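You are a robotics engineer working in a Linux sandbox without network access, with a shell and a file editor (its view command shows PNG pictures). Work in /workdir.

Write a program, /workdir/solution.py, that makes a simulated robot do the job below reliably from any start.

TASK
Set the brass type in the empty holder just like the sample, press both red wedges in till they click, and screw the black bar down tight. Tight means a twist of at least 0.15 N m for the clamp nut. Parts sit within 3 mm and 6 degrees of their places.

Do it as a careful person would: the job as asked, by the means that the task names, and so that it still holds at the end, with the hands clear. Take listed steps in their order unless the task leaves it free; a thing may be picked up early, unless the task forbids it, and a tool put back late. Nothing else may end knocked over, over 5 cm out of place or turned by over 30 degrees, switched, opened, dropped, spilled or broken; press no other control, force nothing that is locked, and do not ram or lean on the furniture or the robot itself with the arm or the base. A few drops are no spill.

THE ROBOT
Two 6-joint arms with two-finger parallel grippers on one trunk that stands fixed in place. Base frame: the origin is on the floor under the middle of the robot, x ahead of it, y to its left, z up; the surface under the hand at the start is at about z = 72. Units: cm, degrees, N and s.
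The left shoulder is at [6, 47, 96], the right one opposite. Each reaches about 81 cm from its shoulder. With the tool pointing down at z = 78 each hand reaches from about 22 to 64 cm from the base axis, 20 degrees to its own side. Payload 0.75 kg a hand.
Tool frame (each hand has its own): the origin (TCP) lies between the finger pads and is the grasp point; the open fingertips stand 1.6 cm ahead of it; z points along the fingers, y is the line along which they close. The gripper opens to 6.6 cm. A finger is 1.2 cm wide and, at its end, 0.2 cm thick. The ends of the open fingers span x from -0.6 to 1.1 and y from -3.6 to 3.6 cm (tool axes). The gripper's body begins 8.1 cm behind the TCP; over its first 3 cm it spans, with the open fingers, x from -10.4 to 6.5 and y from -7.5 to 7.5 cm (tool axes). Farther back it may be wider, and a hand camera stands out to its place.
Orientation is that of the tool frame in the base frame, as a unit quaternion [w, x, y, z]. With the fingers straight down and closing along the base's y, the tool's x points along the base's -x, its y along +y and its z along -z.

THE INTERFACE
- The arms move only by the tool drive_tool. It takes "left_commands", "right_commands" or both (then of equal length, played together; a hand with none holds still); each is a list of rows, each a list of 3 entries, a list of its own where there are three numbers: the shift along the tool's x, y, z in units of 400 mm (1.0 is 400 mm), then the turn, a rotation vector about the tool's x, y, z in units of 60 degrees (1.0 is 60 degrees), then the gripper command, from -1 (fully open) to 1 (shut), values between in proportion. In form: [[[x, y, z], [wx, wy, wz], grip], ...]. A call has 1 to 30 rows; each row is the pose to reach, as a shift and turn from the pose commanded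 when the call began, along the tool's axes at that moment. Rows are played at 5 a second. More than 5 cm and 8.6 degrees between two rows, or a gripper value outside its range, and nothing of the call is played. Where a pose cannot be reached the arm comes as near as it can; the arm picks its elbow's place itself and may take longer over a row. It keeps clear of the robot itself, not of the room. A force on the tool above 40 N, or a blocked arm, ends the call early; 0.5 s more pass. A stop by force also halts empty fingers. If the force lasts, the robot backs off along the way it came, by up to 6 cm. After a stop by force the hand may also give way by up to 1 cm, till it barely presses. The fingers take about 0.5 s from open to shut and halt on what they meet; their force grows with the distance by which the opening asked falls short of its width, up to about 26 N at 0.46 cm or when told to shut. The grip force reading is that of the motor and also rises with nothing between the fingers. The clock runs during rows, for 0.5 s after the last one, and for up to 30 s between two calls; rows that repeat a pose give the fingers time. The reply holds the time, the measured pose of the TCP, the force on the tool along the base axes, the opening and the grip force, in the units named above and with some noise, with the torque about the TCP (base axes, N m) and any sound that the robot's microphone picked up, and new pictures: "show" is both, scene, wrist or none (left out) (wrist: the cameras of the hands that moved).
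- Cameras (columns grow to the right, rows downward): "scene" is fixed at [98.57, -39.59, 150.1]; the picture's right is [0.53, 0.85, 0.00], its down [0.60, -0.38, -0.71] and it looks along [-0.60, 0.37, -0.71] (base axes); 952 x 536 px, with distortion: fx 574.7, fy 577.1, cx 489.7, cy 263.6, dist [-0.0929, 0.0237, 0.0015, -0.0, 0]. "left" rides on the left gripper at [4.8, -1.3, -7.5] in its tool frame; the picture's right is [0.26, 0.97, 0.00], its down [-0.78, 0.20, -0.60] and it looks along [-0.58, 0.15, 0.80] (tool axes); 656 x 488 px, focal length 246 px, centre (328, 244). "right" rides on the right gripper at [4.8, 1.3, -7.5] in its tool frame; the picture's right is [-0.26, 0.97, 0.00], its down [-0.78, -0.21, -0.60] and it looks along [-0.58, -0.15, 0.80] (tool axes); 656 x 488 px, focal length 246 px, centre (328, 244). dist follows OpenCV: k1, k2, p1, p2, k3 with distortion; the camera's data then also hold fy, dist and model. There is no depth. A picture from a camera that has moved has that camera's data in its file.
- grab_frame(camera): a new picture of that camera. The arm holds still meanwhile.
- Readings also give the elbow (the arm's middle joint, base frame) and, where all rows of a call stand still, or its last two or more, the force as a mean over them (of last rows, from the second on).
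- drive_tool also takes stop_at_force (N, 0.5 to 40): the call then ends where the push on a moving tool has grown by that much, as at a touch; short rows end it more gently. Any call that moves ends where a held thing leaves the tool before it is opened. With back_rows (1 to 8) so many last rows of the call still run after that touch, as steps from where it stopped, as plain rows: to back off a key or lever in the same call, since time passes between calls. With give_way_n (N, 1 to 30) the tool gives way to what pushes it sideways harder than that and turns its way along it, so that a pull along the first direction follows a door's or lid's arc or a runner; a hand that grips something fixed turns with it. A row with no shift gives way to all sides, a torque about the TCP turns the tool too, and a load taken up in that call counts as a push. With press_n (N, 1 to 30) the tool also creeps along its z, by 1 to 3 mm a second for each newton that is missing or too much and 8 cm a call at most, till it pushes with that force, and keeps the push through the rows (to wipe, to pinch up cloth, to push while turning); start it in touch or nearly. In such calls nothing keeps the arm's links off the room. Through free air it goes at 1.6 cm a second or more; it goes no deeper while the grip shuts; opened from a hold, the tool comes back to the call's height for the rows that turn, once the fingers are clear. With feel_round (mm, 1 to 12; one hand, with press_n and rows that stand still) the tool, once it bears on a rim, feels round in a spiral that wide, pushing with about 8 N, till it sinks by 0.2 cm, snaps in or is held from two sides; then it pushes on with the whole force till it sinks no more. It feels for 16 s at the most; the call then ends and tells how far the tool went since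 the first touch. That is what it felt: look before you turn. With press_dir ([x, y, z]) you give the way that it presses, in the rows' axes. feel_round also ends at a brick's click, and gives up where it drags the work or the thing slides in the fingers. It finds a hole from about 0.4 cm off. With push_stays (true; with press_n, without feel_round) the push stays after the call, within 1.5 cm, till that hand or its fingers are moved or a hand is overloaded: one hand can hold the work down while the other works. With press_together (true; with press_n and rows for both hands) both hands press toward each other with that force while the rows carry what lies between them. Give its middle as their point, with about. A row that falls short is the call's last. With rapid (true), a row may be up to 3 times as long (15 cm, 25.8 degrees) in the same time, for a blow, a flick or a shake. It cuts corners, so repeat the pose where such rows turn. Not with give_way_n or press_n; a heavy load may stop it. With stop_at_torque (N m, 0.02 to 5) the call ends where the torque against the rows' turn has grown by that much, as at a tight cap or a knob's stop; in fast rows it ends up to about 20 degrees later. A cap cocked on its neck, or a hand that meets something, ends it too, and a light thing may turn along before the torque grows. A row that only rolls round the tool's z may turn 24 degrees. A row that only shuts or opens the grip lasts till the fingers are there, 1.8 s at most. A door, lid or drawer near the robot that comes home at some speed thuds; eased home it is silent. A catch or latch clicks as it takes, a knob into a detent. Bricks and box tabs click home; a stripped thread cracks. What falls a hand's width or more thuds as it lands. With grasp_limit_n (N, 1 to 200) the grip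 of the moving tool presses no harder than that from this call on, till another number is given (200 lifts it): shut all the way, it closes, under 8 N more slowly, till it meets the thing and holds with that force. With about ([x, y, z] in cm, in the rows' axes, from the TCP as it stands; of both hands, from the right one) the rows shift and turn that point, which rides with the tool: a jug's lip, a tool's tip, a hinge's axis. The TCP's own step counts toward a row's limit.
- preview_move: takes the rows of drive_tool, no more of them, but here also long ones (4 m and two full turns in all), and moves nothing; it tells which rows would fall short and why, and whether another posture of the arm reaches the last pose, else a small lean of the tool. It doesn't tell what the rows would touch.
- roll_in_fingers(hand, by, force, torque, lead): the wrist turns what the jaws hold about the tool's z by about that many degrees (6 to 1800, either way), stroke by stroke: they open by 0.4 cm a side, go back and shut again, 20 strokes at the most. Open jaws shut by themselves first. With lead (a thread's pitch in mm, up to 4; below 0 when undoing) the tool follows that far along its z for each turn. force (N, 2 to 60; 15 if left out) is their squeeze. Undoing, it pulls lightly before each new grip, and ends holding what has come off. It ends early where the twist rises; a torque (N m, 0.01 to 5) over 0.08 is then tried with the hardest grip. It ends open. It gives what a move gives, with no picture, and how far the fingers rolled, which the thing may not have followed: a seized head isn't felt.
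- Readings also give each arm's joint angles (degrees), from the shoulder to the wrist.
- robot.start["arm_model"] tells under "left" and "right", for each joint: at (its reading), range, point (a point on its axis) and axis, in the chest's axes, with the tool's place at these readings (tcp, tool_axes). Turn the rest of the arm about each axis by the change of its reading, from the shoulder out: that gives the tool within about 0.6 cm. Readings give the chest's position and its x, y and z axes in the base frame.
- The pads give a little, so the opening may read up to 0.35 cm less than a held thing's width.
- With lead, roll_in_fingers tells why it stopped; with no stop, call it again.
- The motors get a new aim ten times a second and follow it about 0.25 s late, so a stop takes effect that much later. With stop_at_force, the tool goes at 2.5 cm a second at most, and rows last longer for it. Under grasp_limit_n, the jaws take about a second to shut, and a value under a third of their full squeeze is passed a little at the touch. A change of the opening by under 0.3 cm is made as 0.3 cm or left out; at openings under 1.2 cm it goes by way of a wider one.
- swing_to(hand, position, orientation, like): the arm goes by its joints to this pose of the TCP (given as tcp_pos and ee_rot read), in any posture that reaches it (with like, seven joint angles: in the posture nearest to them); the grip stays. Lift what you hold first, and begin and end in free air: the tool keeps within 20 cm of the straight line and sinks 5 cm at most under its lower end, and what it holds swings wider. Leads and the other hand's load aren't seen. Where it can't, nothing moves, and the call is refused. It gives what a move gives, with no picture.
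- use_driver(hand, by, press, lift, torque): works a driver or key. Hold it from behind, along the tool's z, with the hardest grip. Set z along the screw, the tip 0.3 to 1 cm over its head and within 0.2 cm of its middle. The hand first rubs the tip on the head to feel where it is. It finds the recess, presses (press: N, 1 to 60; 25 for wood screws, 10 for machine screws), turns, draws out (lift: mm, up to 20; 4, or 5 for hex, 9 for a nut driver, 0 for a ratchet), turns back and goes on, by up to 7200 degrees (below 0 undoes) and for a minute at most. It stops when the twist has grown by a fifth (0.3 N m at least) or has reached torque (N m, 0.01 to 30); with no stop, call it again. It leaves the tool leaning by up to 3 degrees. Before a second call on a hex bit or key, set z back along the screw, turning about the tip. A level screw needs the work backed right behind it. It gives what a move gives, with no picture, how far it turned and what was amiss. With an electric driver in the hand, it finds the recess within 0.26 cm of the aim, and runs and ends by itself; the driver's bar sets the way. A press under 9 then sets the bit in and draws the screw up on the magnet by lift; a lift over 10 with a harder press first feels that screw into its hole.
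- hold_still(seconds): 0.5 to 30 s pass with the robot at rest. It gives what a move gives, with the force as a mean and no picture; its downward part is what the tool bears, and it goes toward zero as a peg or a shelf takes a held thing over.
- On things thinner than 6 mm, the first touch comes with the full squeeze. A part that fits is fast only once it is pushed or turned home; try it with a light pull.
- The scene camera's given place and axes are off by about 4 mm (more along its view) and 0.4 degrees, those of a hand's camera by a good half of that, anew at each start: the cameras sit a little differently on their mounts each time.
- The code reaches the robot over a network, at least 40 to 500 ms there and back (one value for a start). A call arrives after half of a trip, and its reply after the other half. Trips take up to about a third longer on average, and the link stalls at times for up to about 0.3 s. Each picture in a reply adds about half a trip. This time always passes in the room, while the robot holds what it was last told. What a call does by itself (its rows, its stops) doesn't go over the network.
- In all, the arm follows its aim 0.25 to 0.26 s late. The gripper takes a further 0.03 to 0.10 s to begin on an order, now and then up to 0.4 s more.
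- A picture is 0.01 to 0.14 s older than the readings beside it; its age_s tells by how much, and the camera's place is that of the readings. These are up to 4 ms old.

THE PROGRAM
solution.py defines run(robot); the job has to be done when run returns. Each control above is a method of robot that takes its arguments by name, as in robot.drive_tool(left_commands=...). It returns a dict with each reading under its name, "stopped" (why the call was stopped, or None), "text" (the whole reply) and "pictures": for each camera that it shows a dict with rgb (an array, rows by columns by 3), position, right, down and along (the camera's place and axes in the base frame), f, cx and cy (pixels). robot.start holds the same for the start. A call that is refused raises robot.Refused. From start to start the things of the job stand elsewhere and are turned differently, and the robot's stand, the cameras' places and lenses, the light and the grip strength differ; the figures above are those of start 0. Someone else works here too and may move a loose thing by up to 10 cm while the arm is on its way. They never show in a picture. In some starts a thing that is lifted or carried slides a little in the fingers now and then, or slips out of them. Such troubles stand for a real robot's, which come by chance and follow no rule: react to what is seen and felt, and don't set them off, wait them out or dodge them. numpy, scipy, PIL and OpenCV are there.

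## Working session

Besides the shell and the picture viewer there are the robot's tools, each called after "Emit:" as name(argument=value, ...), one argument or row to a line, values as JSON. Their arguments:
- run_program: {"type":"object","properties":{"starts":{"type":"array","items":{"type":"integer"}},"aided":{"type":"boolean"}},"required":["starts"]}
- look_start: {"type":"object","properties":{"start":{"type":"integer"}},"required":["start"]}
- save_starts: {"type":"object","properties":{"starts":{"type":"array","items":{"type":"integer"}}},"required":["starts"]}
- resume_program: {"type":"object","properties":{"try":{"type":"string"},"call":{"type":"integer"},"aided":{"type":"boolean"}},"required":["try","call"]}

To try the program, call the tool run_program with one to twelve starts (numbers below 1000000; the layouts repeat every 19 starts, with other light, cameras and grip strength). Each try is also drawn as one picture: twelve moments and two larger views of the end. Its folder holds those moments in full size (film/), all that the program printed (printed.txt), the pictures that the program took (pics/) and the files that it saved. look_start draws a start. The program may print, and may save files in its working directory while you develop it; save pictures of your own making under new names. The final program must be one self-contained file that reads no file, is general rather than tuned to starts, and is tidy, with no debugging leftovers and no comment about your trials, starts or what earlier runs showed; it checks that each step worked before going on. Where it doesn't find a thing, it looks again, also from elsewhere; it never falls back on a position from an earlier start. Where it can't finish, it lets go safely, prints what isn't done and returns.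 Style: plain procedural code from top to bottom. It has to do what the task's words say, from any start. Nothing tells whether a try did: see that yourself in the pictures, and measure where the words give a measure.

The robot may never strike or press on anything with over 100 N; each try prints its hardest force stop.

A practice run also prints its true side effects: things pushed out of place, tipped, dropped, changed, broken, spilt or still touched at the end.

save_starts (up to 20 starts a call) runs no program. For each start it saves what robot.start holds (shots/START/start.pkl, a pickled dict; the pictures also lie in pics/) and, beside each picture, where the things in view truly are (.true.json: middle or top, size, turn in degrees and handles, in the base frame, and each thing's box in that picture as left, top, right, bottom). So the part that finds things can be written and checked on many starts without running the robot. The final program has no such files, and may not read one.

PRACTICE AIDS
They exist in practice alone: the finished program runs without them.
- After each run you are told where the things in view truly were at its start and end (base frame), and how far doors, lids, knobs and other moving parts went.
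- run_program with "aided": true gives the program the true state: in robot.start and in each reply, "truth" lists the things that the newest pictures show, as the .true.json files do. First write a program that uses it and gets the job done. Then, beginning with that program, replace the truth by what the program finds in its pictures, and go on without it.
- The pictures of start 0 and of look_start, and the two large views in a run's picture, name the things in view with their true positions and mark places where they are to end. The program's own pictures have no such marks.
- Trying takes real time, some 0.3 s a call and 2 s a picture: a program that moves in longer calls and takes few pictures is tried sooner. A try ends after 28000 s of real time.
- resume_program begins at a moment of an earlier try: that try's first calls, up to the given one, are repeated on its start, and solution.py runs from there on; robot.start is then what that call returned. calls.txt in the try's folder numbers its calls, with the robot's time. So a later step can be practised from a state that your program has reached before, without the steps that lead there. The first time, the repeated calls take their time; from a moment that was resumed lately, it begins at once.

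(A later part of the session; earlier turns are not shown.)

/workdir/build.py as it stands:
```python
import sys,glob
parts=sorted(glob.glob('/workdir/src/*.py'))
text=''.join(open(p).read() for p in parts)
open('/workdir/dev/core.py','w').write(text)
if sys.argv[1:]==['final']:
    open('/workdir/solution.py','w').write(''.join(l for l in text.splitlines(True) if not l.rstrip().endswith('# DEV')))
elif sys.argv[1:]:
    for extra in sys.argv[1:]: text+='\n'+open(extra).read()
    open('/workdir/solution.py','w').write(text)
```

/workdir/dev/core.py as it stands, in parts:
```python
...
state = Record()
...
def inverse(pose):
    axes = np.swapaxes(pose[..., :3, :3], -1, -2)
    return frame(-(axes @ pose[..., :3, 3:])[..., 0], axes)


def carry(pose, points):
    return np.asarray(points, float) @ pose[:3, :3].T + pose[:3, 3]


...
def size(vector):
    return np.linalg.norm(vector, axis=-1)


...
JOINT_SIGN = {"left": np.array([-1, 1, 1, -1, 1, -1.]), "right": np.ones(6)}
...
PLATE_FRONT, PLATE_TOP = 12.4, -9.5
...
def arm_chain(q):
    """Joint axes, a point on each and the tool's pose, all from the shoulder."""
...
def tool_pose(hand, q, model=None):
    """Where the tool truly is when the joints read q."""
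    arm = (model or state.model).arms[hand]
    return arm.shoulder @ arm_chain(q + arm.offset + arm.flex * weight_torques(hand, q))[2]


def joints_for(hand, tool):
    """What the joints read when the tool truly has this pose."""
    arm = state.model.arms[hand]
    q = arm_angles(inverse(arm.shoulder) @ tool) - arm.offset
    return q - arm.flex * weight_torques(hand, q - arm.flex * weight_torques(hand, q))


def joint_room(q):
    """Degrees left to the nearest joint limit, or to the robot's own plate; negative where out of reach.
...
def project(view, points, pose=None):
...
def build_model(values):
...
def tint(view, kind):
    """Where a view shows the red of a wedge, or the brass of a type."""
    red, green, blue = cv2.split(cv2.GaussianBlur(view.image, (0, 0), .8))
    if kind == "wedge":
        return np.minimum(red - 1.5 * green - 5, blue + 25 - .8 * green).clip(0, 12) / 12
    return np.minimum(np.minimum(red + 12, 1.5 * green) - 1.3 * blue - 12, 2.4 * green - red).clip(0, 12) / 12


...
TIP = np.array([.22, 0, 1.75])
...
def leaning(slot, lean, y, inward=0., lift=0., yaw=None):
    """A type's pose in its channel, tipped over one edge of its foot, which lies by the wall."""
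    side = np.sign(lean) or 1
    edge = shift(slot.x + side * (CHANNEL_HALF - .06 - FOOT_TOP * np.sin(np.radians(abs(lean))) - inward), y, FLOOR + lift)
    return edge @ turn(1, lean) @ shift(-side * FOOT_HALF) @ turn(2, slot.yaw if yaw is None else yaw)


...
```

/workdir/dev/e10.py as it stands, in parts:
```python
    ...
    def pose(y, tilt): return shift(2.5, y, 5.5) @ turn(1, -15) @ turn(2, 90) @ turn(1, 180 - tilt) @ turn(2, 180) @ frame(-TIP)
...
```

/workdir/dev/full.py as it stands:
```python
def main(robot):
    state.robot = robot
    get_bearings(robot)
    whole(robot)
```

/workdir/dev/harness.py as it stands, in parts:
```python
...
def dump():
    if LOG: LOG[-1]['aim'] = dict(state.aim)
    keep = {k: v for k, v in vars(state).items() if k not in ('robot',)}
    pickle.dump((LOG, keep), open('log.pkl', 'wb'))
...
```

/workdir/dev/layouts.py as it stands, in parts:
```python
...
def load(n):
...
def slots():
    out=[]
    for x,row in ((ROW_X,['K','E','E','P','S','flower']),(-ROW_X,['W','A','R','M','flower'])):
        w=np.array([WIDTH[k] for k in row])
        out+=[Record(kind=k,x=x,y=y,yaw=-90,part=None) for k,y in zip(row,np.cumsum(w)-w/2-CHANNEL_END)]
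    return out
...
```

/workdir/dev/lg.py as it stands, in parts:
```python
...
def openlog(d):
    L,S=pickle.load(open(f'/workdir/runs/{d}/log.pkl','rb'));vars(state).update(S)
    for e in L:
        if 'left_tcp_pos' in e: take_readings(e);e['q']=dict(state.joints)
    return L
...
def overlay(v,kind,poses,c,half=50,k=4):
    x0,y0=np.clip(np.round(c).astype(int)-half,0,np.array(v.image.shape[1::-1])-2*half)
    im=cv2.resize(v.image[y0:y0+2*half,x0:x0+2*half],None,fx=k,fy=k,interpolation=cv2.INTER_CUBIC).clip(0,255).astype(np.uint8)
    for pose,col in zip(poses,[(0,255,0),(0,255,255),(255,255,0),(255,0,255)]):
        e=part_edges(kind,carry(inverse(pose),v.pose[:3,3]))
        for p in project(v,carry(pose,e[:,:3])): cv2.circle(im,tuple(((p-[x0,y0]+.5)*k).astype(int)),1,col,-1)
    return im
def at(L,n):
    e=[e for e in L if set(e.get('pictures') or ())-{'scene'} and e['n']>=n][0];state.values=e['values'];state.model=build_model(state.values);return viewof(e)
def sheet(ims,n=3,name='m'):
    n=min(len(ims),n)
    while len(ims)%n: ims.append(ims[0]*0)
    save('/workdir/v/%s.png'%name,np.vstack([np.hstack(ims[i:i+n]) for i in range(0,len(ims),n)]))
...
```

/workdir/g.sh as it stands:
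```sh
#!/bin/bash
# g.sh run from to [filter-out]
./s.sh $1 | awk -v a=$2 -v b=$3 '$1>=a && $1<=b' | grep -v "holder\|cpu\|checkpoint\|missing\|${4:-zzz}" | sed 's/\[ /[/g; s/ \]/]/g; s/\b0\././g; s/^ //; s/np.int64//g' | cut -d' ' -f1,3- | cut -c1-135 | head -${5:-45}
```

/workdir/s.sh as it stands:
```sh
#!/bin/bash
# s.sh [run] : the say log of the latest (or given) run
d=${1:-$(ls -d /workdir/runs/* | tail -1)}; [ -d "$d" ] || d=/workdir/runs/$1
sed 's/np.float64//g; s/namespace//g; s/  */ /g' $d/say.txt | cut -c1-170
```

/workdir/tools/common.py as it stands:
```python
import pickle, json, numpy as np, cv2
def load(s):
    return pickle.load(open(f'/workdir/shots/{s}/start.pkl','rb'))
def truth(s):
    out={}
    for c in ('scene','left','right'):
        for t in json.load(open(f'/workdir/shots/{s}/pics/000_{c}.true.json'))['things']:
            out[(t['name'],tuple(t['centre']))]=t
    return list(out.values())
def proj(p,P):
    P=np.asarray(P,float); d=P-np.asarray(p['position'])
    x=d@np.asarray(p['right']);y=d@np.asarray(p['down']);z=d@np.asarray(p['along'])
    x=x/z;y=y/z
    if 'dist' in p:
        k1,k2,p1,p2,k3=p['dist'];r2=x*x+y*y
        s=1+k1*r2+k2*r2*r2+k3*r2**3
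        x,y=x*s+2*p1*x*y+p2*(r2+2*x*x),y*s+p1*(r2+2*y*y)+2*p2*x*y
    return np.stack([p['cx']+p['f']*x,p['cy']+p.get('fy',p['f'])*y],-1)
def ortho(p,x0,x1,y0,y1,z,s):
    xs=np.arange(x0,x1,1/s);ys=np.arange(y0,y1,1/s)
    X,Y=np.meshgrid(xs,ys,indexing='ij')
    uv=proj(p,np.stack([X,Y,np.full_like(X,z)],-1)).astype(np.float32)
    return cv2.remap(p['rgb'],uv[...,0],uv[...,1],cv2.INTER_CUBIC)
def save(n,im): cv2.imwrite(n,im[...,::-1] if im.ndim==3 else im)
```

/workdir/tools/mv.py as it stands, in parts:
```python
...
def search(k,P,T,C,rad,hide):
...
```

```bash
cd /workdir; cat > dev/t52.py <<'E'
from lg import *
def crops(run,n0,n1,p,half=60,k=3):
    L=openlog(run); ims=[]
    for e in L:
        if n0<=e['n']<=n1 and set(e.get('pictures') or ())-{'scene'}:
            v=at(L,e['n']); c=project(v,np.array(p,float))
            ims.append(overlay(v,'E',[],c,half,k)); print(e['n'],v.pose[:3,3])
            x0,y0=np.clip(np.round(c).astype(int)-half,0,np.array(v.image.shape[1::-1])-2*half)
            t=cv2.resize(tint(v,'E')[y0:y0+2*half,x0:x0+2*half],None,fx=1,fy=1)
            ims[-1][:2*half,:2*half]=np.uint8(t*255)[...,None]
    return ims[-3:]
if __name__=='__main__':
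    sheet(crops('035_start7',121,131,(-7.5,5,1))+crops('035_start2',305,315,(-10.25,-2.5,1))+crops('035_start14',405,415,(-12.5,13,1)),3)
E
cd dev; python t52.py
```

```text
124 [-1.89 -6.48 24.66]
126 [-6.97 -1.38 17.32]
128 [-14.78   7.53  15.16]
131 [-4.55 10.75 16.04]
305 [ -2.31 -23.29  24.45]
308 [-5.86 19.57 24.83]
310 [-10.81   4.87  16.87]
312 [-18.82  -3.09  15.56]
315 [-8.42 -7.36 16.69]
409 [-14.43  16.33  24.38]
411 [-15.43  17.85  17.29]
413 [-14.52   6.53  16.2 ]
415 [-5.18 13.21 16.66]
```

View /workdir/v/m.png

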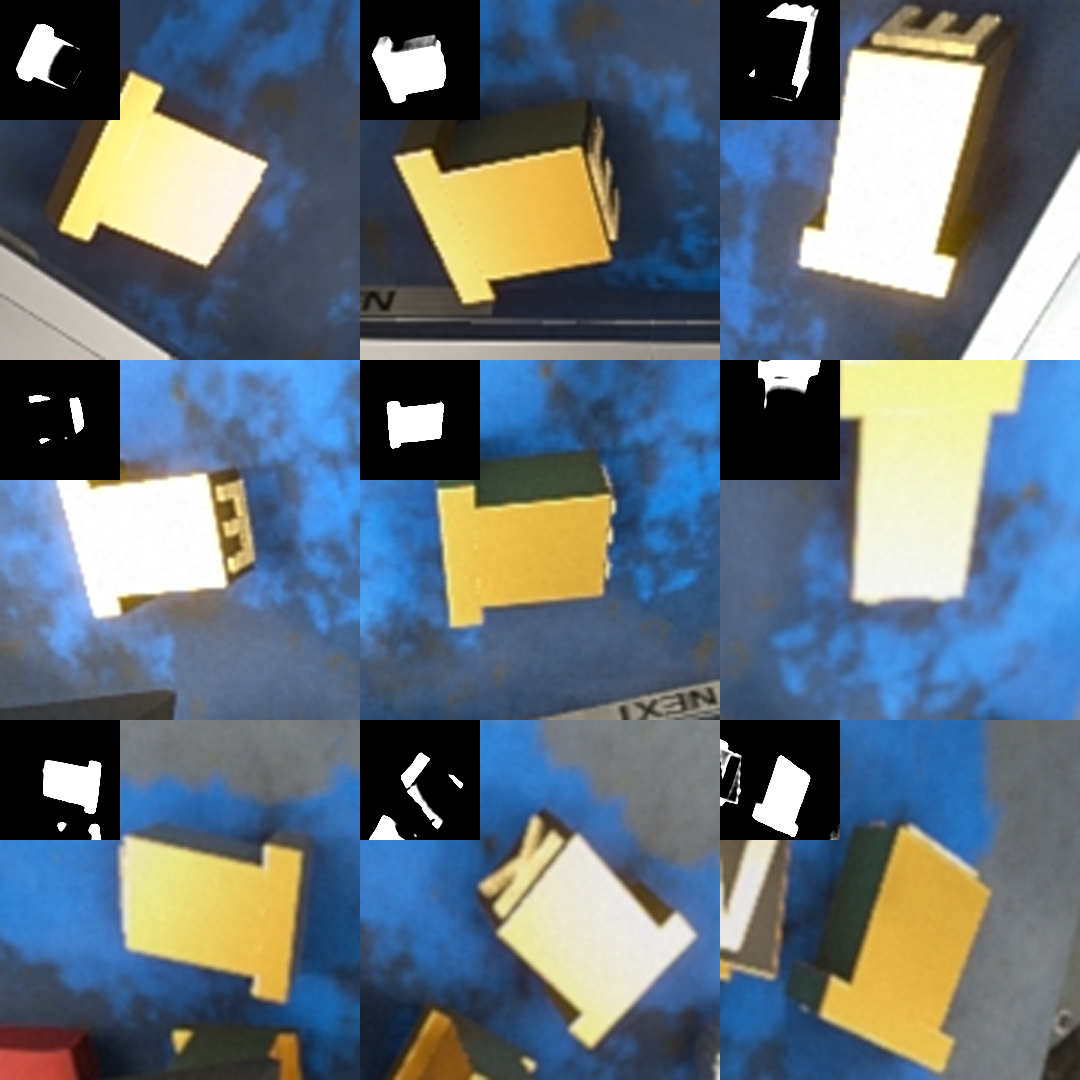

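```bash
cd /workdir; python build.py dev/harness.py dev/full.py
```

```text
(no output)
```

Emit:
run_program(
  starts=[8,10,12,17,18],
)

```text
start 8: the program ran to its end; ended at 1571 s after 721 calls; force stops 0; side effects: none; picture: runs/036_start8/film.png
truly, at the start (base frame, cm): letter k type middle [34.9, -8.1, 73.6], turned 114.0 degrees; letter e type middle [42.8, 34.2, 73.6], turned -112.0 degrees; letter e type middle [37.7, 20.6, 73.6], turned -117.0 degrees; letter p type middle [48.8, 12.3, 73.6], turned -133.0 degrees; letter s type middle [34.6, -17.6, 73.6], turned 145.0 degrees; flower type middle [42.9, 15.4, 73.6], turned 63.0 degrees; letter w type middle [41.6, 27.7, 73.6], turned 1.0 degrees; letter a type middle [33.2, 27.7, 73.6], turned 97.0 degrees; letter r type middle [46.5, -16.1, 73.6], turned -95.0 degrees; letter m type middle [32.7, 10.8, 73.6], turned -161.0 degrees; flower type middle [49.0, 27.4, 73.6], turned -91.0 degrees; clamp bar middle [37.0, -38.4, 73.2], turned 83.0 degrees; red wedge middle [28.7, 16.8, 72.8], turned -95.0 degrees; clamp nut middle [29.1, 0.4, 72.7], turned -80.0 degrees; red wedge middle [35.4, -23.9, 72.8], turned 9.0 degrees; clamp nut middle [29.7, -9.6, 72.7], turned -108.0 degrees
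truly, at the end (base frame, cm): letter k type middle [45.0, -6.9, 74.8], turned -90.0 degrees; letter e type middle [45.0, -5.0, 74.9], turned -90.0 degrees; letter e type middle [45.0, -3.2, 74.9], turned -90.0 degrees; letter p type middle [45.0, -1.3, 74.8], turned -90.0 degrees; letter s type middle [45.1, 0.6, 74.8], turned -90.0 degrees; flower type middle [40.0, 2.9, 74.9], turned 90.0 degrees; letter w type middle [39.9, -6.6, 74.8], turned -90.0 degrees; letter a type middle [40.0, -4.1, 74.9], turned -90.0 degrees; letter r type middle [40.0, -1.8, 74.8], turned -90.0 degrees; letter m type middle [40.0, 0.5, 74.8], turned -90.0 degrees; flower type middle [45.0, 2.9, 74.8], turned 90.0 degrees; clamp bar middle [42.5, -1.0, 75.1], turned -90.0 degrees; red wedge middle [45.0, 5.1, 74.4], turned 90.0 degrees; clamp nut middle [42.5, 9.2, 75.5], turned -53.0 degrees; red wedge middle [40.0, 5.1, 74.4], turned 91.0 degrees; clamp nut middle [42.5, -11.2, 75.5], turned -168.0 degrees
clock 1570.5

start 10: the program ran to its end; ended at 1166 s after 537 calls; force stops 0; side effects: none; picture: runs/036_start10/film.png
truly, at the start (base frame, cm): letter k type middle [54.4, 11.9, 73.6], turned -77.0 degrees; letter e type middle [47.0, 39.8, 73.6], turned -94.0 degrees; letter e type middle [35.6, 29.8, 73.6], turned 178.0 degrees; letter p type middle [35.0, 3.3, 73.6], turned -87.0 degrees; letter s type middle [38.7, -7.7, 73.6], turned -138.0 degrees; flower type middle [39.7, 11.5, 73.6], turned 101.0 degrees; letter w type middle [54.3, -10.4, 73.6], turned 83.0 degrees; letter a type middle [46.1, 27.1, 73.6], turned 71.0 degrees; letter r type middle [39.9, 3.2, 73.6], turned 35.0 degrees; letter m type middle [34.5, 43.3, 73.6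], turned 39.0 degrees; flower type middle [38.2, 20.4, 73.6], turned 103.0 degrees; clamp bar middle [38.3, -22.5, 73.2], turned -114.0 degrees; red wedge middle [52.7, 24.5, 72.8], turned -34.0 degrees; clamp nut middle [32.3, -6.6, 72.7], turned -118.0 degrees; red wedge middle [40.5, 30.9, 72.8], turned 137.0 degrees; clamp nut middle [32.8, 23.7, 72.7], turned 38.0 degrees
truly, at the end (base frame, cm): letter k type middle [50.0, -1.9, 74.8], turned -90.0 degrees; letter e type middle [50.0, 1.9, 74.9], turned -90.0 degrees; letter e type middle [50.1, 0.1, 74.9], turned -90.0 degrees; letter p type middle [50.0, 3.7, 74.8], turned -90.0 degrees; letter s type middle [50.0, 5.7, 74.8], turned -90.0 degrees; flower type middle [50.0, 7.9, 74.8], turned 90.0 degrees; letter w type middle [45.0, -1.6, 74.8], turned -90.0 degrees; letter a type middle [45.0, 0.9, 74.9], turned -90.0 degrees; letter r type middle [45.0, 3.2, 74.8], turned -90.0 degrees; letter m type middle [44.9, 5.5, 74.9], turned -90.0 degrees; flower type middle [44.9, 7.9, 74.8], turned -90.0 degrees; clamp bar middle [47.5, 4.0, 75.1], turned 90.0 degrees; red wedge middle [45.0, 10.1, 74.4], turned 91.0 degrees; clamp nut middle [47.5, -6.2, 75.5], turned 135.0 degrees; red wedge middle [50.0, 10.1, 74.4], turned 92.0 degrees; clamp nut middle [47.5, 14.2, 75.5], turned 79.0 degrees
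clock 1166.1

start 12: the program ran to its end; ended at 1558 s after 692 calls; force stops 0; side effects: none; picture: runs/036_start12/film.png
truly, at the start (base frame, cm): letter k type middle [39.0, 40.5, 73.6], turned -88.0 degrees; letter e type middle [42.0, 28.1, 73.6], turned -113.0 degrees; letter e type middle [47.4, 32.2, 73.6], turned -58.0 degrees; letter p type middle [38.4, 1.1, 73.6], turned -92.0 degrees; letter s type middle [53.1, 23.6, 73.6], turned 174.0 degrees; flower type middle [59.0, 8.1, 73.6], turned 89.0 degrees; letter w type middle [55.3, 15.2, 73.6], turned -16.0 degrees; letter a type middle [59.8, 37.5, 73.6], turned -120.0 degrees; letter r type middle [43.4, 20.1, 73.6], turned 97.0 degrees; letter m type middle [50.7, 37.3, 73.6], turned 42.0 degrees; flower type middle [47.0, 25.5, 73.6], turned 49.0 degrees; clamp bar middle [43.4, -15.1, 73.2], turned -74.0 degrees; red wedge middle [43.0, -0.1, 72.8], turned 34.0 degrees; clamp nut middle [59.0, -3.8, 72.7], turned -82.0 degrees; red wedge middle [41.6, 33.3, 72.8], turned 120.0 degrees; clamp nut middle [36.2, -9.3, 72.7], turned -3.0 degrees
truly, at the end (base frame, cm): letter k type middle [55.0, -6.9, 74.8], turned -90.0 degrees; letter e type middle [55.1, -4.9, 74.8], turned -90.0 degrees; letter e type middle [55.0, -3.1, 74.8], turned -90.0 degrees; letter p type middle [55.0, -1.3, 74.8], turned -90.0 degrees; letter s type middle [55.1, 0.7, 74.9], turned -90.0 degrees; flower type middle [50.0, 2.9, 74.9], turned 90.0 degrees; letter w type middle [49.9, -6.6, 74.8], turned -90.0 degrees; letter a type middle [49.9, -4.1, 74.9], turned -90.0 degrees; letter r type middle [49.9, -1.8, 74.9], turned -90.0 degrees; letter m type middle [50.0, 0.5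, 74.9], turned -90.0 degrees; flower type middle [55.1, 2.9, 74.9], turned 90.0 degrees; clamp bar middle [52.5, -1.1, 75.1], turned -90.0 degrees; red wedge middle [50.0, 5.1, 74.4], turned 91.0 degrees; clamp nut middle [52.5, 9.2, 75.5], turned 122.0 degrees; red wedge middle [55.0, 5.1, 74.4], turned 90.0 degrees; clamp nut middle [52.5, -11.2, 75.5], turned 162.0 degrees
clock 1558.1

start 17: the program ran to its end; ended at 1453 s after 681 calls; force stops 0; side effects: none; picture: runs/036_start17/film.png
truly, at the start (base frame, cm): letter k type middle [57.9, 17.4, 73.6], turned -160.0 degrees; letter e type middle [44.1, -0.6, 73.6], turned -104.0 degrees; letter e type middle [39.3, 18.6, 73.6], turned -71.0 degrees; letter p type middle [47.8, 16.2, 73.6], turned 159.0 degrees; letter s type middle [46.8, 38.6, 73.6], turned 87.0 degrees; flower type middle [41.5, 30.8, 73.6], turned -69.0 degrees; letter w type middle [60.4, 29.8, 73.6], turned 161.0 degrees; letter a type middle [48.2, 30.5, 73.6], turned -30.0 degrees; letter r type middle [43.5, -6.5, 73.6], turned 172.0 degrees; letter m type middle [41.1, 40.4, 73.6], turned 73.0 degrees; flower type middle [39.6, 12.7, 73.6], turned 38.0 degrees; clamp bar middle [44.4, -27.1, 73.2], turned -82.0 degrees; red wedge middle [50.9, -15.2, 72.8], turned -49.0 degrees; clamp nut middle [39.4, -12.6, 72.7], turned -151.0 degrees; red wedge middle [53.2, 15.8, 72.8], turned -163.0 degrees; clamp nut middle [58.5, -7.8, 72.7], turned 168.0 degrees
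truly, at the end (base frame, cm): letter k type middle [55.0, -6.9, 74.8], turned -90.0 degrees; letter e type middle [55.0, -4.9, 74.9], turned -90.0 degrees; letter e type middle [55.0, -3.1, 74.8], turned -90.0 degrees; letter p type middle [55.1, -1.3, 74.8], turned -90.0 degrees; letter s type middle [55.0, 0.7, 74.8], turned -90.0 degrees; flower type middle [49.9, 2.9, 74.9], turned 90.0 degrees; letter w type middle [50.0, -6.6, 74.8], turned -90.0 degrees; letter a type middle [50.0, -4.1, 74.8], turned -90.0 degrees; letter r type middle [50.0, -1.8, 74.9], turned -90.0 degrees; letter m type middle [50.0, 0.5, 74.9], turned -90.0 degrees; flower type middle [55.0, 2.9, 74.8], turned 90.0 degrees; clamp bar middle [52.5, -1.0, 75.1], turned 90.0 degrees; red wedge middle [50.0, 5.1, 74.4], turned 90.0 degrees; clamp nut middle [52.5, -11.2, 75.5], turned 104.0 degrees; red wedge middle [55.0, 5.1, 74.4], turned 91.0 degrees; clamp nut middle [52.5, 9.2, 75.5], turned -104.0 degrees
clock 1453.4

start 18: the program ran to its end; ended at 2235 s after 946 calls; force stops 0; side effects: none; picture: runs/036_start18/film.png
truly, at the start (base frame, cm): letter k type middle [53.9, 34.3, 73.6], turned 26.0 degrees; letter e type middle [60.1, 21.5, 73.6], turned 163.0 degrees; letter e type middle [46.6, 34.0, 73.6], turned 24.0 degrees; letter p type middle [57.2, 7.5, 73.6], turned -5.0 degrees; letter s type middle [63.1, 8.9, 73.6], turned 13.0 degrees; flower type middle [50.4, 13.3, 73.6], turned -96.0 degrees; letter w type middle [50.0, -1.5, 73.6], turned -163.0 degrees; letter a type middle [53.7, 21.9, 73.6], turned 80.0 degrees; letter r type middle [44.0, 24.4, 73.6], turned 72.0 degrees; letter m type middle [44.3, 5.5, 73.6], turned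 127.0 degrees; flower type middle [52.5, 8.3, 73.6], turned -48.0 degrees; clamp bar middle [47.3, -39.2, 73.2], turned 117.0 degrees; red wedge middle [47.2, -8.6, 72.8], turned -84.0 degrees; clamp nut middle [48.4, -16.3, 72.7], turned -54.0 degrees; red wedge middle [43.1, -8.2, 72.8], turned 1.0 degrees; clamp nut middle [48.6, -24.5, 72.7], turned -37.0 degrees
truly, at the end (base frame, cm): letter k type middle [60.0, -11.9, 74.8], turned -90.0 degrees; letter e type middle [60.0, -8.1, 74.8], turned -90.0 degrees; letter e type middle [60.0, -9.9, 74.8], turned -90.0 degrees; letter p type middle [60.0, -6.3, 74.8], turned -90.0 degrees; letter s type middle [60.1, -4.3, 74.8], turned -90.0 degrees; flower type middle [55.0, -2.1, 74.9], turned -90.0 degrees; letter w type middle [54.9, -11.6, 74.8], turned -90.0 degrees; letter a type middle [54.9, -9.1, 74.8], turned -90.0 degrees; letter r type middle [54.9, -6.8, 74.9], turned -90.0 degrees; letter m type middle [55.0, -4.5, 74.9], turned -90.0 degrees; flower type middle [60.1, -2.1, 74.9], turned -90.0 degrees; clamp bar middle [57.5, -6.1, 75.1], turned -90.0 degrees; red wedge middle [60.0, 0.1, 74.4], turned 89.0 degrees; clamp nut middle [57.5, 4.2, 75.5], turned -31.0 degrees; red wedge middle [55.0, 0.1, 74.4], turned 90.0 degrees; clamp nut middle [57.5, -16.2, 75.5], turned 108.0 degrees
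clock 2235.2
```

```bash
cd /workdir; cp -r src dev/src_036; for s in 8 10 12 17 18; do echo == $s; ./s.sh 036_start$s | grep "DROP\|stray\|TROUBLE\|loose\|REFUSED\|not there\|doubt\|high end" | cut -c1-150 | tail -14; done; cat runs/036_start18/printed.txt
```

```text
== 8
 309 657.5 TROUBLE a pose is out of reach
 333 706.1 TROUBLE a pose is out of reach
 357 757.5 TROUBLE a pose is out of reach
 453 928.6 TROUBLE the wedge did not click
== 10
 143 286.3 TROUBLE a pose is out of reach
 152 302.4 rows in doubt
 217 433.0 not there 0.46
== 12
 19 35.6 TROUBLE the sample could not be read
 52 122.5 TROUBLE the fingers missed the nut
 194 421.4 TROUBLE stopped in row 5 (left hand): the held thing left the tool; the commanded pose is now the measured one
 200 433.2 rows in doubt
 224 483.8 TROUBLE stopped in row 5 (left hand): the held thing left the tool; the commanded pose is now the measured one
 230 494.7 rows in doubt
 237 506.8 TROUBLE stopped in row 5 (left hand): the held thing left the tool; the commanded pose is now the measured one
 243 518.6 rows in doubt
 546 1201.6 TROUBLE the fingers missed the nut
 556 1221.3 TROUBLE the fingers missed the nut
== 17
 28 64.1 TROUBLE the fingers missed the nut
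 214 425.1 TROUBLE the W does not stand flat in its row
 220 436.1 rows in doubt
 444 881.5 high end [-0.26 10.13 4.32]
 558 1168.4 TROUBLE the fingers missed the nut
 565 1182.3 not there 0.12
== 18
 150 396.1 not there 0.36
 178 463.2 not there 0.23
 180 469.4 not there 0.28
 182 477.4 not there 0.28
 184 483.2 not there 0.31
 493 1225.3 TROUBLE the wedge did not click
clock 2235.2
```

View /workdir/runs/036_start18/film.png

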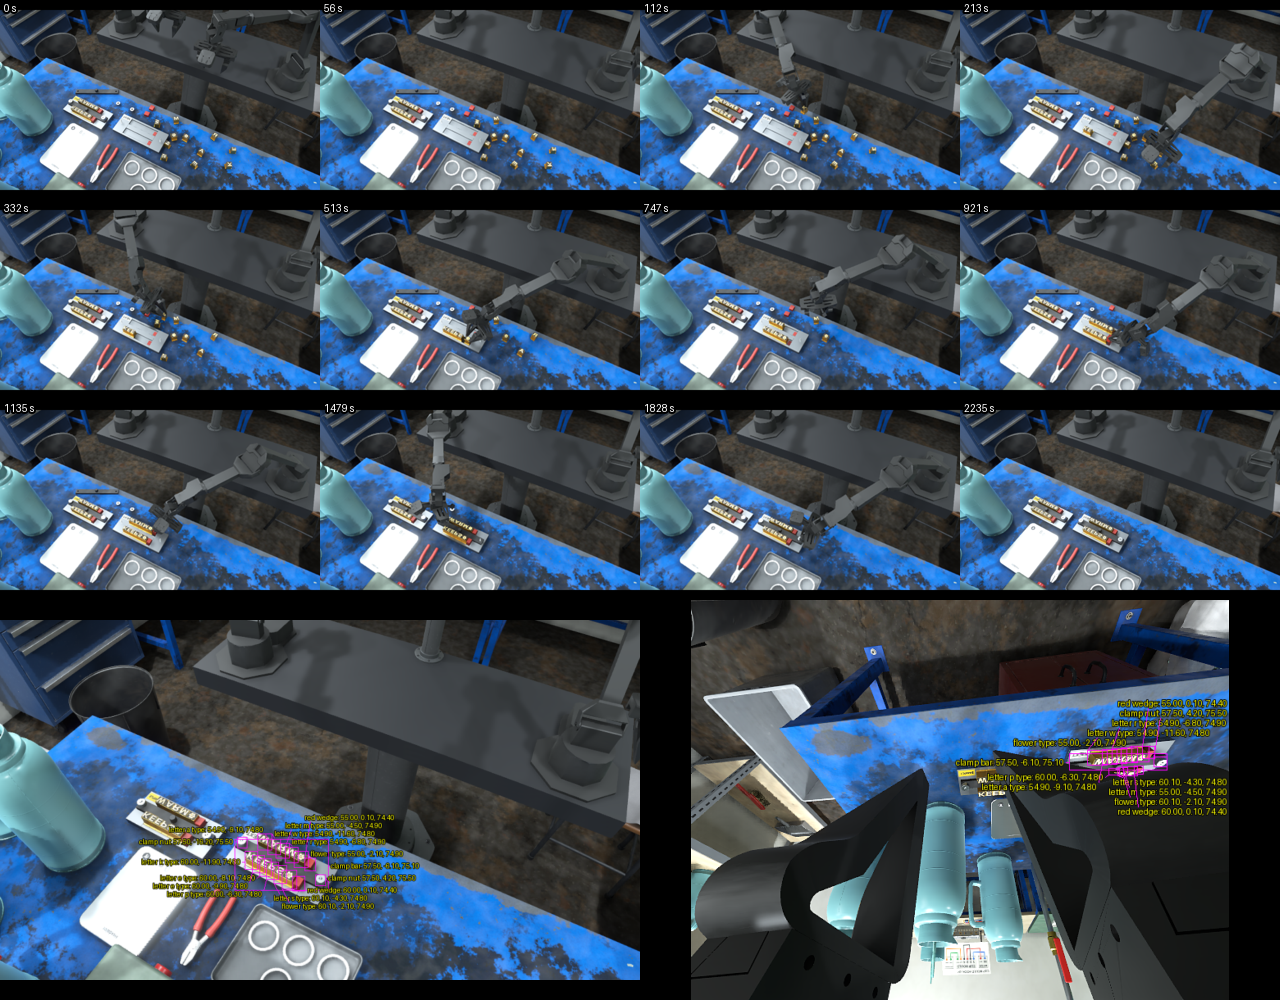

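```bash
cd /workdir; ./g.sh 036_start8 286 380 "settled" 40; echo; ./g.sh 036_start10 135 150 settled; echo; ./g.sh 036_start12 183 250 settled 30
```

```text
292 plan wedge right 6.41 [-5.95 -22.68 .8 8.01 -89.69 7.93] tilt .07 w 2.1 [-7.8 -2. .8 -. -90. -.]
300 in hand wedge .59 2.0 [-.08 .01 .14 .02 .08 -.09]
303 plan wedge left 2.92 [-7.7 -2.05 .8 -. -90. -.] tilt 52.5 w 2.1 False
309 TROUBLE a pose is out of reach
328 plan wedge left 3.07 [-7.73 -2.06 .76 .34 -90.26 .33] tilt 52.76 w 2.1 False
333 TROUBLE a pose is out of reach
352 plan wedge left 3.14 [-7.67 -2.05 .74 -.01 -90.54 -.] tilt 53.04 w 2.1 False
357 TROUBLE a pose is out of reach
378 plan wedge left 4.25 [-7.65 -2.04 .72 -.07 -90.75 -.03] tilt 45.75 w 2.1 False

142 in hand W .57 1.95 [-.03 -.08 .13 .2 -.09 -.08]
142 way 4 (yaw=(-90.0), lean=-16, start=(-5.01), rest=(-9), short=0) 2.58
143 TROUBLE a pose is out of reach

186 inspected S .66 [.08 .01 .01] .65 [. -. .2 -1.2 -2.5 -.6]
186 STEP 7 setting the flower
186 plan flower left 1.56 [-5.43 26.52 . -.01 .03 48.58] tilt 30.03 w 2.0 False
194 TROUBLE stopped in row 5 (left hand): the held thing left the tool; the commanded pose is now the measured one
200 rows in doubt
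200 plan flower left 1.56 [-4.98 26.92 . .01 .07 -129.04] tilt 29.97 w 2.0 False
207 in hand flower .78 1.96 [-.09 .04 .12 .02 -.15 -.21]
207 way 36 (yaw=(-90.0), lean=-16, start=(4.4970258149222735), rest=(0), short=0) 1.1
209 down [-.04 .04 -.1 .17 -.11 .06] 1.96 63.25
210 slid [.01 -.09 -.01 .29 .01 -.]
215 inspected flower .88 [.02 .1 -.] .65 [.3 .1 .1 -.1 -5.1 .3]
215 STEP 8 setting the W
215 plan W left 3.76 [2.8 16.22 -. .06 -.03 -16.56] tilt 30.02 w 2.0 False
224 TROUBLE stopped in row 5 (left hand): the held thing left the tool; the commanded pose is now the measured one
230 rows in doubt
230 plan W left 3.87 [2.58 16.19 . -.01 -.04 -17.29] tilt 30.04 w 2.0 False
237 TROUBLE stopped in row 5 (left hand): the held thing left the tool; the commanded pose is now the measured one
243 rows in doubt
243 plan W left 5.48 [1.81 16.39 . -.04 -.05 -30.92] tilt 30.06 w 2.0 False
250 in hand W .62 1.96 [-.07 .03 .01 -.83 -.7 .23]
250 way 4 (yaw=(-90.0), lean=-16, start=(-5.01), rest=(-9), short=0) 2.7
```

```bash
cd /workdir; cat > dev/t53.py <<'E'
from lg import *
for run,a,b in (('036_start8',304,311),('036_start10',141,145)):
    L=openlog(run)
    for e in L:
        if a<=e['n']<=b:
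            h=(e['moved'] or ['left'])[0]
            t=e['text']; i=t.find('out of reach')
            print(e['n'],e['name'],e['moved'],e['rows'],e['q'][h],e.get('aim',{}).get(h),'%.1f'%joint_room(e['q'][h]),t[max(0,i-150):i+150].replace('\n',' | ') if i>=0 else '')
E
cd dev; python t53.py
```

```text
304 drive_tool ['right'] 16 [  9.38 -29.93 109.93   0.06  89.82  -0.71] [  9.75 -30.97 109.99  -0.15  90.05  -0.25] 32.2 
305 drive_tool ['left'] 20 [ -78.5    51.54   75.84   65.17   61.06 -117.71] [ -78.69   51.12   74.49   65.63   61.14 -117.66] 10.7 
306 drive_tool ['left'] 1 [ -78.51   51.54   75.83   65.17   61.06 -117.71] [ -78.69   51.12   74.49   65.63   61.14 -117.66] 10.6 
307 drive_tool ['left'] 6 [ -78.51   55.85   73.83   66.88   60.73 -120.7 ] [ -78.51   54.45   73.51   67.07   60.86 -120.7 ] 11.0 01] | left_width: 3.4 | left_grasp_force: 0.0 | left_joint angles: [78.5, 55.9, 0.0, 73.8, -66.9, 60.7, 120.7] | left_elbow: [11.61, 19.39, 107.89] | left hand out of reach, approached as far as the arm can: row 3 (row 3: the arm would meet the robot's body; short by 0.9 cm and 0.0 degrees) | right_tcp_pos: [28
308 swing_to [] 0 [ -78.5    55.86   73.83   66.9    60.75 -120.7 ] [ -78.51   54.45   73.51   67.07   60.86 -120.7 ] 11.1 
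309 swing_to [] 0 [ -78.5    55.85   73.83   66.9    60.75 -120.7 ] [ -78.51   54.45   73.51   67.07   60.86 -120.7 ] 11.1 
310 drive_tool ['left'] 3 [ -78.51   55.88   73.74   66.88   60.96 -120.72] [ -78.51   54.45   73.51   67.07   60.86 -120.7 ] 11.1 
311 drive_tool ['left'] 4 [ -78.47   52.56   74.92   65.63   61.84 -118.09] [ -78.56   50.17   74.95   65.62   62.32 -117.85] 11.1 
141 drive_tool ['right'] 26 [ 57.08  59.33  40.51 -21.11  77.17 154.7 ] [ 57.25  58.59  39.36 -21.11  77.16 155.14] 16.3 
142 drive_tool ['right'] 1 [ 57.08  59.33  40.51 -21.11  77.16 154.7 ] [ 57.25  58.59  39.36 -21.11  77.16 155.14] 16.3 
143 drive_tool ['right'] 5 [ 56.9   62.9   42.27 -21.4   71.97 156.12] [ 56.75  62.13  41.66 -21.91  71.84 156.77] 13.2 
144 drive_tool ['left'] 3 [  9.92 -30.52 110.51   0.12  89.91  -0.02] [ 10.25 -30.97 109.99   0.15  90.05  -0.25] 32.1 
145 drive_tool ['right'] 3 [ 56.89  62.95  42.25 -21.41  71.98 156.2 ] [ 56.75  62.13  41.66 -21.91  71.84 156.77] 13.0 
```

```bash
cd /workdir; cat > dev/t53.py <<'E'
from lg import *
import glob,os,re
L=openlog('036_start10'); e=[e for e in L if e['n']==143][0]
state.model=build_model(e['values']); state.load=e['load']
slot=state.slots[6]; print(slot.kind)
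entry=leaning(slot,-16,-5.01,.6,.35,-90); g=inverse(entry)@tool_pose('right',e['q']['right'])
for p in (entry,leaning(slot,-16,-5.01,0,.3,-90),leaning(slot,-16,-5.01,yaw=-90),leaning(slot,-9,-5.01,yaw=-90),leaning(slot,-9,slot.y,yaw=-90)):
    q=joints_for('right',p@g);print(q,joint_room(q))
print(e['text'][-600:], e['stopped'])
E
cd dev; python t53.py; cat > t54.py <<'E'
from lg import *
import glob,os,re
rows=[]
for d in sorted(glob.glob('/workdir/runs/0[23]*')):
    try: L,S=pickle.load(open(d+'/log.pkl','rb'))
    except Exception: continue
    for e in L:
        if 'left_joint angles' not in e: continue
        for h in e['moved']:
            q=np.delete(e[h+'_joint angles'],2)*JOINT_SIGN[h]
            m=re.search(r"robot's body; short by ([\d.]+)",e['text'])
            rows.append((os.path.basename(d),e['n'],h,q,float(m.group(1)) if m else -1,e.get('aim',{}).get(h)))
pickle.dump(rows,open('/workdir/dev/body.pkl','wb'))
for r in rows:
    if r[4]>=0:
        ax,pv,t=arm_chain(r[3]);print(r[0],r[1],r[2],r[3].round(),r[4],'wrist',pv[3],'room %.1f'%joint_room(r[3]))
q=np.array([r[3] for r in rows if r[4]<0]); w=arm_chain(q)[1][:,3]
d=size(np.c_[(w[:,0]-PLATE_FRONT).clip(0),(w[:,2]-PLATE_TOP).clip(0)])
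for i in np.argsort(d)[:400:40]: print(q[i].round(),w[i],d[i])
E
python t54.py | tail -30
```

```text
W
[ 56.9   62.9   42.27 -21.4   71.97 156.12] 13.20977640012827
[ 57.39  61.81  44.55 -21.52  70.98 156.99] 14.008599023554495
[ 57.39  62.1   44.57 -21.55  70.69 157.09] 13.907323995374412
[ 55.14  68.15  31.45 -14.96  80.44 150.72] -2.547385563094039
[ 54.8   65.81  36.17 -15.05  78.05 150.89] 4.48312087057144
0.0]
left_width: 6.6
left_grasp_force: 0.1
left_joint angles: [-9.9, -30.5, 0.0, 110.5, -0.1, 89.9, 0.0]
left_elbow: [-3.89, 45.31, 124.9]
right_tcp_pos: [44.41, -0.76, 77.8]
right_ee_rot: [0.164, 0.714, 0.676, 0.075]
right_ft_force: [-1.9, -1.7, -1.3]
right_wrist_torque: [-0.01, 0.09, -0.02]
right_width: 1.95
right_grasp_force: 30.7
right_joint angles: [56.9, 62.9, 0.0, 42.2, -21.4, 71.9, 156.1]
right_elbow: [22.08, -22.41, 104.42]
right joints allow a turn about the tool's z of: [10.0, -330.0]
chest position: [-0.01, -0.0, 96.0]
chest axes: [[1.0, 0.0, 0.0], [0.0, 1.0, 0.0], [0.0, 0.0, 1.0]] None
032_start1 253 right [ 61.  24. 122. -78.  24. -61.] 1.1 wrist [16.66 30.06  0.1 ] room -2.4
032_start1 257 right [ 61.  24. 122. -80.  24. -60.] 0.4 wrist [16.64 30.02  0.07] room -2.5
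032_start1 261 right [ 61.  24. 122. -80.  24. -60.] 0.4 wrist [16.54 30.08 -0.05] room -3.0
032_start1 265 right [ 61.  24. 122. -80.  24. -60.] 0.4 wrist [16.54 30.08 -0.05] room -2.9
032_start1 269 right [ 61.  24. 122. -79.  24. -60.] 0.4 wrist [16.49 30.11 -0.05] room -3.0
032_start1 273 right [ 61.  24. 122. -80.  24. -60.] 0.5 wrist [16.49 30.11 -0.05] room -3.0
036_start8 307 left [ -78.   56.   74.   67.   61. -121.] 0.9 wrist [ 10.23 -50.26  -7.31] room 11.1
036_start8 331 left [ -78.   56.   74.   67.   60. -120.] 0.9 wrist [ 10.24 -50.34  -7.28] room 11.3
036_start8 355 left [ -78.   56.   75.   68.   60. -121.] 0.9 wrist [ 10.18 -50.04  -7.28] room 11.4
[ -77.   57.   72.   60.   56. -116.] [ 11.96 -50.2   -7.73] 1.7651554713823376
[ -59.   40.  107.   94.   18. -115.] [ 20.51 -34.67  -5.87] 8.88313823472931
[ -65.   49.   80.   83.   28. -104.] [ 21.04 -45.12  -3.93] 10.277543175610148
[-64.  58.  61.  66.  26. -81.] [ 23.66 -49.38  -4.01] 12.5227284278978
[-68.  47.  69.  27.  57. 104.] [ 19.53 -49.33   2.83] 14.242703510835826
[ 60.  60.  60. -43.  69. -68.] [27.21 47.9  -4.97] 15.48946247685626
[57. 42. 85.  2. 52. 54.] [26.13 40.7  -0.28] 16.53744051995237
[-58.  48.  76.   2.  58. -59.] [ 27.48 -43.31  -1.17] 17.233369228497416
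[60. 35. 89. -6. 23. 57.] [23.67 40.5   4.15] 17.696801450110396
[ -39.   22.  122.   57.   28. -100.] [ 26.94 -21.66   1.15] 18.0240340515721
```

```bash
cd /workdir; ./g.sh 036_start12 44 66; echo; ./g.sh 036_start12 538 570 | grep -v "^5[67][0-9] settled"; echo;  ./g.sh 036_start17 20 40; echo; ./g.sh 036_start17 550 575 | head -12; cat > dev/t55.py <<'E'
from lg import *
for run,ns in (('036_start12',(52,546,556)),('036_start17',(28,558))):
    L=openlog(run)
    for n in ns:
        for e in L:
            if n-2<=e['n']<=n and e['moved']:
                h=e['moved'][0]; state.model=build_model(e['values']); print(e['n'],h,e[h+'_width'],e[h+'_grasp_force'],carry(tool_pose(h,e['q'][h]),TIP),e['q'][h].round())
E
cd dev; python t55.py
```

```text
50 settled 3 [.1 .1 .3 .12]
52 TROUBLE the fingers missed the nut
57 plan nut right 6.91 [8.66 -4.96 . -. -.01 -.] tilt 37.51 w 2.16 [-13. 9. . . . 60.]
61 settled 1 [-.05 -.05 .15 -.15]
66 in hand nut .91 2.02 [.16 . .05 . -.09 .]

538 turned 30.0 2160.0 False 2.07 [-.02 -10.16 3.44] [.07 .18 .07]
540 STEP 17 screwing a nut down
540 plan nut left 1.36 [-12.93 9.06 . .01 . .] tilt 15.0 w 2.16 False
544 settled 0 [.06 -.09 .14 .18]
546 TROUBLE the fingers missed the nut
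551 plan nut left 1.36 [-13.07 8.89 . -.01 .01 -.] tilt 15.01 w 2.16 False
554 settled 0 [.1 -.13 .18 -.05]
556 TROUBLE the fingers missed the nut
561 plan nut left 1.36 [-13.45 8.76 . -. . .01] tilt 15.0 w 2.16 False
569 in hand nut .37 2.04 [-.04 -.02 .03 .01 -.07 .]
569 way 5 [. 10.2 4.5 . . 165.] .87
569 first [. 10.2 4.5] askew 75.03 [-44.94 51.39 61.82 15.57 52.55 132.58]

26 settled 3 [.22 .1 .36 .6]
28 TROUBLE the fingers missed the nut
33 plan nut right 12.83 [6.27 -4.99 . . -. -.] tilt 27.98 w 2.16 [-13. 6. . . . 90.]
40 settled 3 [.33 .04 .15 -.06]

550 turned 1.0 2182.5 False 2.07 [-.01 -10.23 3.52] [-.08 .13 .06]
552 STEP 17 screwing a nut down
552 plan nut left 1.36 [-12.87 6.09 . .01 -.01 -.11] tilt 14.99 w 2.16 False
556 settled 0 [.07 .03 .1 .22]
558 TROUBLE the fingers missed the nut
563 plan nut left 1.37 [-12.96 5.49 . . . .01] tilt 15.0 w 2.16 False
565 not there .12
567 plan nut left 1.5 [-13.81 -4.2 . -.02 -. -.1] tilt 15.02 w 2.16 False
570 settled 0 [-.03 -.04 .11 .12]
574 in hand nut .51 2.03 [.12 -. .03 -. -.26 -.]
574 way 19 [. 10.2 4.5 . . 15.] .87
574 first [. 10.2 4.5] askew .05 [-34.12 52.2 59.32 -15.25 57.41 -133.16]
50 right 3.08 0.1 [ 6.76 -2.7   1.27] [  44.   66.   49.  -32.   36. -117.]
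51 right 0.0 20.2 [ 6.83 -2.75  1.25] [  44.   66.   49.  -32.   36. -118.]
52 right 3.11 0.0 [ 6.81 -2.64  1.22] [  44.   66.   49.  -32.   36. -117.]
544 left 3.44 0.2 [-12.91   8.98   0.96] [-46.  53.  68. -11.  63. -51.]
545 left 0.0 20.7 [-12.67   8.85   1.22] [-46.  53.  67. -11.  64. -51.]
546 left 3.5 0.1 [-12.71   8.89   1.07] [-46.  53.  67. -11.  64. -51.]
554 left 3.5 0.1 [-13.03   8.78   1.  ] [-46.  53.  67. -11.  64. -51.]
555 left 0.0 20.5 [-12.76   8.65   1.18] [-46.  53.  67. -11.  63. -51.]
556 left 3.5 0.0 [-12.74   8.64   1.16] [-46.  53.  67. -11.  63. -51.]
26 right 3.04 0.0 [ 6.25 -6.85  1.3 ] [  41.   60.   60.  -23.   34. -133.]
27 right 0.0 22.8 [ 6.13 -6.71  1.51] [  41.   59.   60.  -23.   34. -133.]
28 right 3.04 0.2 [ 6.04 -6.61  1.49] [  41.   59.   60.  -23.   34. -133.]
556 left 3.51 0.0 [-12.83   6.17   0.93] [-43.  53.  68. -21.  61. -79.]
557 left 0.0 22.2 [-12.7    6.     1.17] [-43.  52.  68. -21.  61. -79.]
558 left 3.51 0.0 [-12.55   5.86   1.16] [-43.  52.  68. -21.  61. -79.]
```

```bash
cd /workdir; ./g.sh 036_start8 378 500 "settled" 50; echo; ./g.sh 036_start18 440 540 "settled" 50
```

```text
378 plan wedge left 4.25 [-7.65 -2.04 .72 -.07 -90.75 -.03] tilt 45.75 w 2.1 False
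388 in hand wedge .57 2.0 [-.08 -.11 .02 -.13 -.06 -.03]
388 way 6 [-2.54 6.12 1.4 . . 90.] 2.23
390 packed [-.26 -.22 .86 .22 .32 -.05]
400 lowered .15 [-.03 -.16 .29 -.69 -.18 -.]
403 finger left .37 tilt 15.0 [-46.17 46.1 75.87 -14.55 52.73 -37.94]
410 press 3 [-.02 .22 -.09] [. .] 46.0 
411 press 7 [-.11 .15 -.21] [.13 -1.56] 46.34 
412 press 11 [-.11 .15 -.23] [.92 -2.6] 46.37 
413 press 15 [-.09 .15 -.24] [1.67 -3.68] 46.37 
414 press 18 [-.1 .15 -.24] [2.27 -4.75] 46.39 
415 press 20 [-.09 .15 -.24] [2.99 -5.83] 46.28 
416 press 20 [-.07 .13 -.25] [3.62 -6.87] 46.26 
417 press 22 [-.08 .15 -.25] [4.13 -7.] 46.21 
418 press 22 [-.07 .13 -.25] [4.72 -7.] 46.25 
419 press 25 [-.07 .13 -.25] [5.23 -7.] 46.26 
420 press 25 [-.07 .12 -.25] [5.7 -7.] 46.3 
421 press 28 [-.05 .12 -.25] [6.17 -7.] 46.2 
425 inspected wedge .76 [-.29 -.17 -.06] .92 [-.2 -.2 -.2 -1.6 -2.9 .4]
427 inspected wedge .42 [-.07 -.18 .02] .51 [-. -.2 -. -1.9 -6.9 .6]
429 inspected wedge .71 [-.37 -.2 -.06] .76 [-.3 -.2 -.1 -1.3 .1 -.]
429 finger left .61 tilt 22.5 [-43.21 47.89 74.31 -24.85 56.98 -29.69]
435 press 3 [-.31 .01 -.17] [. .] 47.93 
436 press 7 [-.25 .08 -.14] [2.17 -.1] 47.99 
437 press 11 [-.28 .13 -.15] [3.92 -.66] 47.99 
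438 press 15 [-.22 .07 -.15] [5.86 -1.56] 48.0 
439 press 18 [-.24 .04 -.18] [7. -2.08] 48.0 
440 press 20 [-.23 .04 -.18] [7. -2.36] 47.97 
441 press 20 [-.21 .04 -.18] [7. -2.65] 47.86 
442 press 22 [-.2 .07 -.18] [7. -2.92] 47.87 
443 press 22 [-.2 .08 -.18] [7. -3.41] 47.8 
444 press 25 [-.19 .07 -.19] [7. -3.96] 47.92 
445 press 25 [-.18 .06 -.19] [7. -4.43] 47.99 
446 press 28 [-.17 .06 -.21] [7. -4.81] 48.05 
450 inspected wedge .69 [-.07 -.28 -.06] .96 [. -.4 -.1 -4.9 -5.4 -1.2]
453 inspected wedge .65 [-.18 -.09 .02] .55 [-.2 -.1 .1 .9 -1.2 -2.1]
453 TROUBLE the wedge did not click
455 plan wedge left 8.94 [-2.72 6.03 1.22 -.06 -1.46 88.07] tilt 1.32 w 2.1 [-9. 5. . . . 180.]
462 in hand wedge .56 2.0 [.06 -.02 .01 .06 .04 -.03]
481 plan wedge left 1.12 [-9.04 5.15 -. -.02 .02 -.71] tilt 7.48 w 2.1 False
489 in hand wedge .5 2.0 [-.01 -.02 .07 -.02 .03 -.01]
489 way 0 [-2.54 6.12 1.4 . . -90.] 1.14
491 packed [-.12 -.16 .94 .11 .12 .06]
494 lowered .15 [-.08 .06 -.06 -.09 .04 .46]
497 finger left .4 tilt 15.0 [-46.17 46.13 75.82 -14.56 52.76 -37.94]

445 press 3 [-.03 .12 -.16] [. .] 59.85 
446 press 7 [-.04 .1 -.18] [.18 -.86] 59.76 
447 press 11 [-.03 .1 -.19] [.45 -1.57] 59.73 
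448 press 15 [-.07 .09 -.21] [.67 -2.27] 59.73 
449 press 18 [-.09 .1 -.21] [1.13 -2.9] 59.72 
450 press 20 [-.09 .09 -.22] [1.72 -3.61] 59.87 
451 press 20 [-.09 .09 -.22] [2.32 -4.26] 59.7 
452 press 22 [-.11 .09 -.21] [2.98 -4.91] 59.67 
453 press 22 [-.1 .1 -.22] [3.75 -5.56] 59.92 
454 press 25 [-.09 .09 -.24] [4.43 -6.23] 59.91 
455 press 25 [-.09 .08 -.24] [5.06 -6.83] 59.91 
456 press 28 [-.1 .08 -.24] [5.68 -7.] 59.72 
460 inspected wedge .49 [-.37 .05 -.11] .4 [-.4 -.2 -.3 -5.1 9.2 -2.2]
463 inspected wedge .41 [-.43 -.1 -.08] .47 [-.4 -.2 -.1 -5.7 .6 -1.7]
465 inspected wedge .6 [-.38 .02 -.11] .61 [-.4 . -.1 .5 -.1 -.2]
465 finger left .91 tilt 30.0 [-43.66 59.16 53.36 -2.23 34.92 -43.89]
473 press 3 [-.51 .06 -.05] [. .] 59.03 
474 press 7 [-.5 .17 -.07] [3.57 -.42] 58.98 
475 press 11 [-.26 .22 -.06] [7. -1.6] 59.05 
476 press 15 [-.25 .19 -.09] [7. -3.13] 59.12 
477 press 18 [-.26 .17 -.09] [7. -4.49] 59.15 
478 press 20 [-.25 .17 -.12] [7. -5.67] 59.2 
479 press 20 [-.28 .15 -.1] [7. -6.83] 59.07 
480 press 22 [-.28 .14 -.11] [7. -7.] 59.16 
481 press 22 [-.27 .13 -.11] [7. -7.] 59.08 
482 press 25 [-.29 .14 -.12] [7. -7.] 59.06 
483 press 25 [-.27 .13 -.14] [7. -7.] 59.28 
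484 press 28 [-.28 .12 -.15] [7. -7.] 59.13 
488 inspected wedge .46 [-.33 .07 -.1] .42 [-.3 -.3 -.3 -7. 7.5 -.3]
491 inspected wedge .27 [-.41 -.03 -.05] .44 [-.4 -.1 -.1 -2.9 1.1 -1.8]
493 inspected wedge .57 [-.36 .06 -.13] .58 [-.4 .1 -.1 1.1 .8 -.7]
493 TROUBLE the wedge did not click
495 plan wedge left 16.75 [-2.9 6.18 1.07 .98 -.12 89.33] tilt 37.05 w 2.1 [-13. 16. . . . 60.]
503 in hand wedge .44 2.02 [.05 -.01 .03 .01 .21 .03]
512 plan wedge left 3.23 [-12.98 15.97 -. .05 -.04 59.58] tilt 29.94 w 2.1 False
519 in hand wedge .91 2.02 [.07 -.01 .07 -.03 .04 .08]
519 way 7 [-2.58 6.12 1.51 -4.71 -4.71 89.91] 2.38
521 packed [-.01 -.23 1.18 .02 -.18 .01]
523 lowered .15 [.05 .03 -.24 .01 -.23 .23]
526 finger left .89 tilt 30.0 [-43.39 59.7 51.98 -2.41 35.77 -43.52]
534 press 3 [. .11 -.05] [. .] 59.64 
535 press 7 [-.26 .04 -.11] [-.03 -.78] 59.74 
536 press 11 [-.02 .09 -.11] [1.79 -1.07] 59.9 
537 press 15 [-.07 .1 -.22] [1.91 -1.66] 59.78 snap
539 STEP 15 laying the bar on
539 plan bar right 1.82 [-10.28 -33.24 -. .03 -.02 117.15] tilt 30.0 w 1.6 False
```

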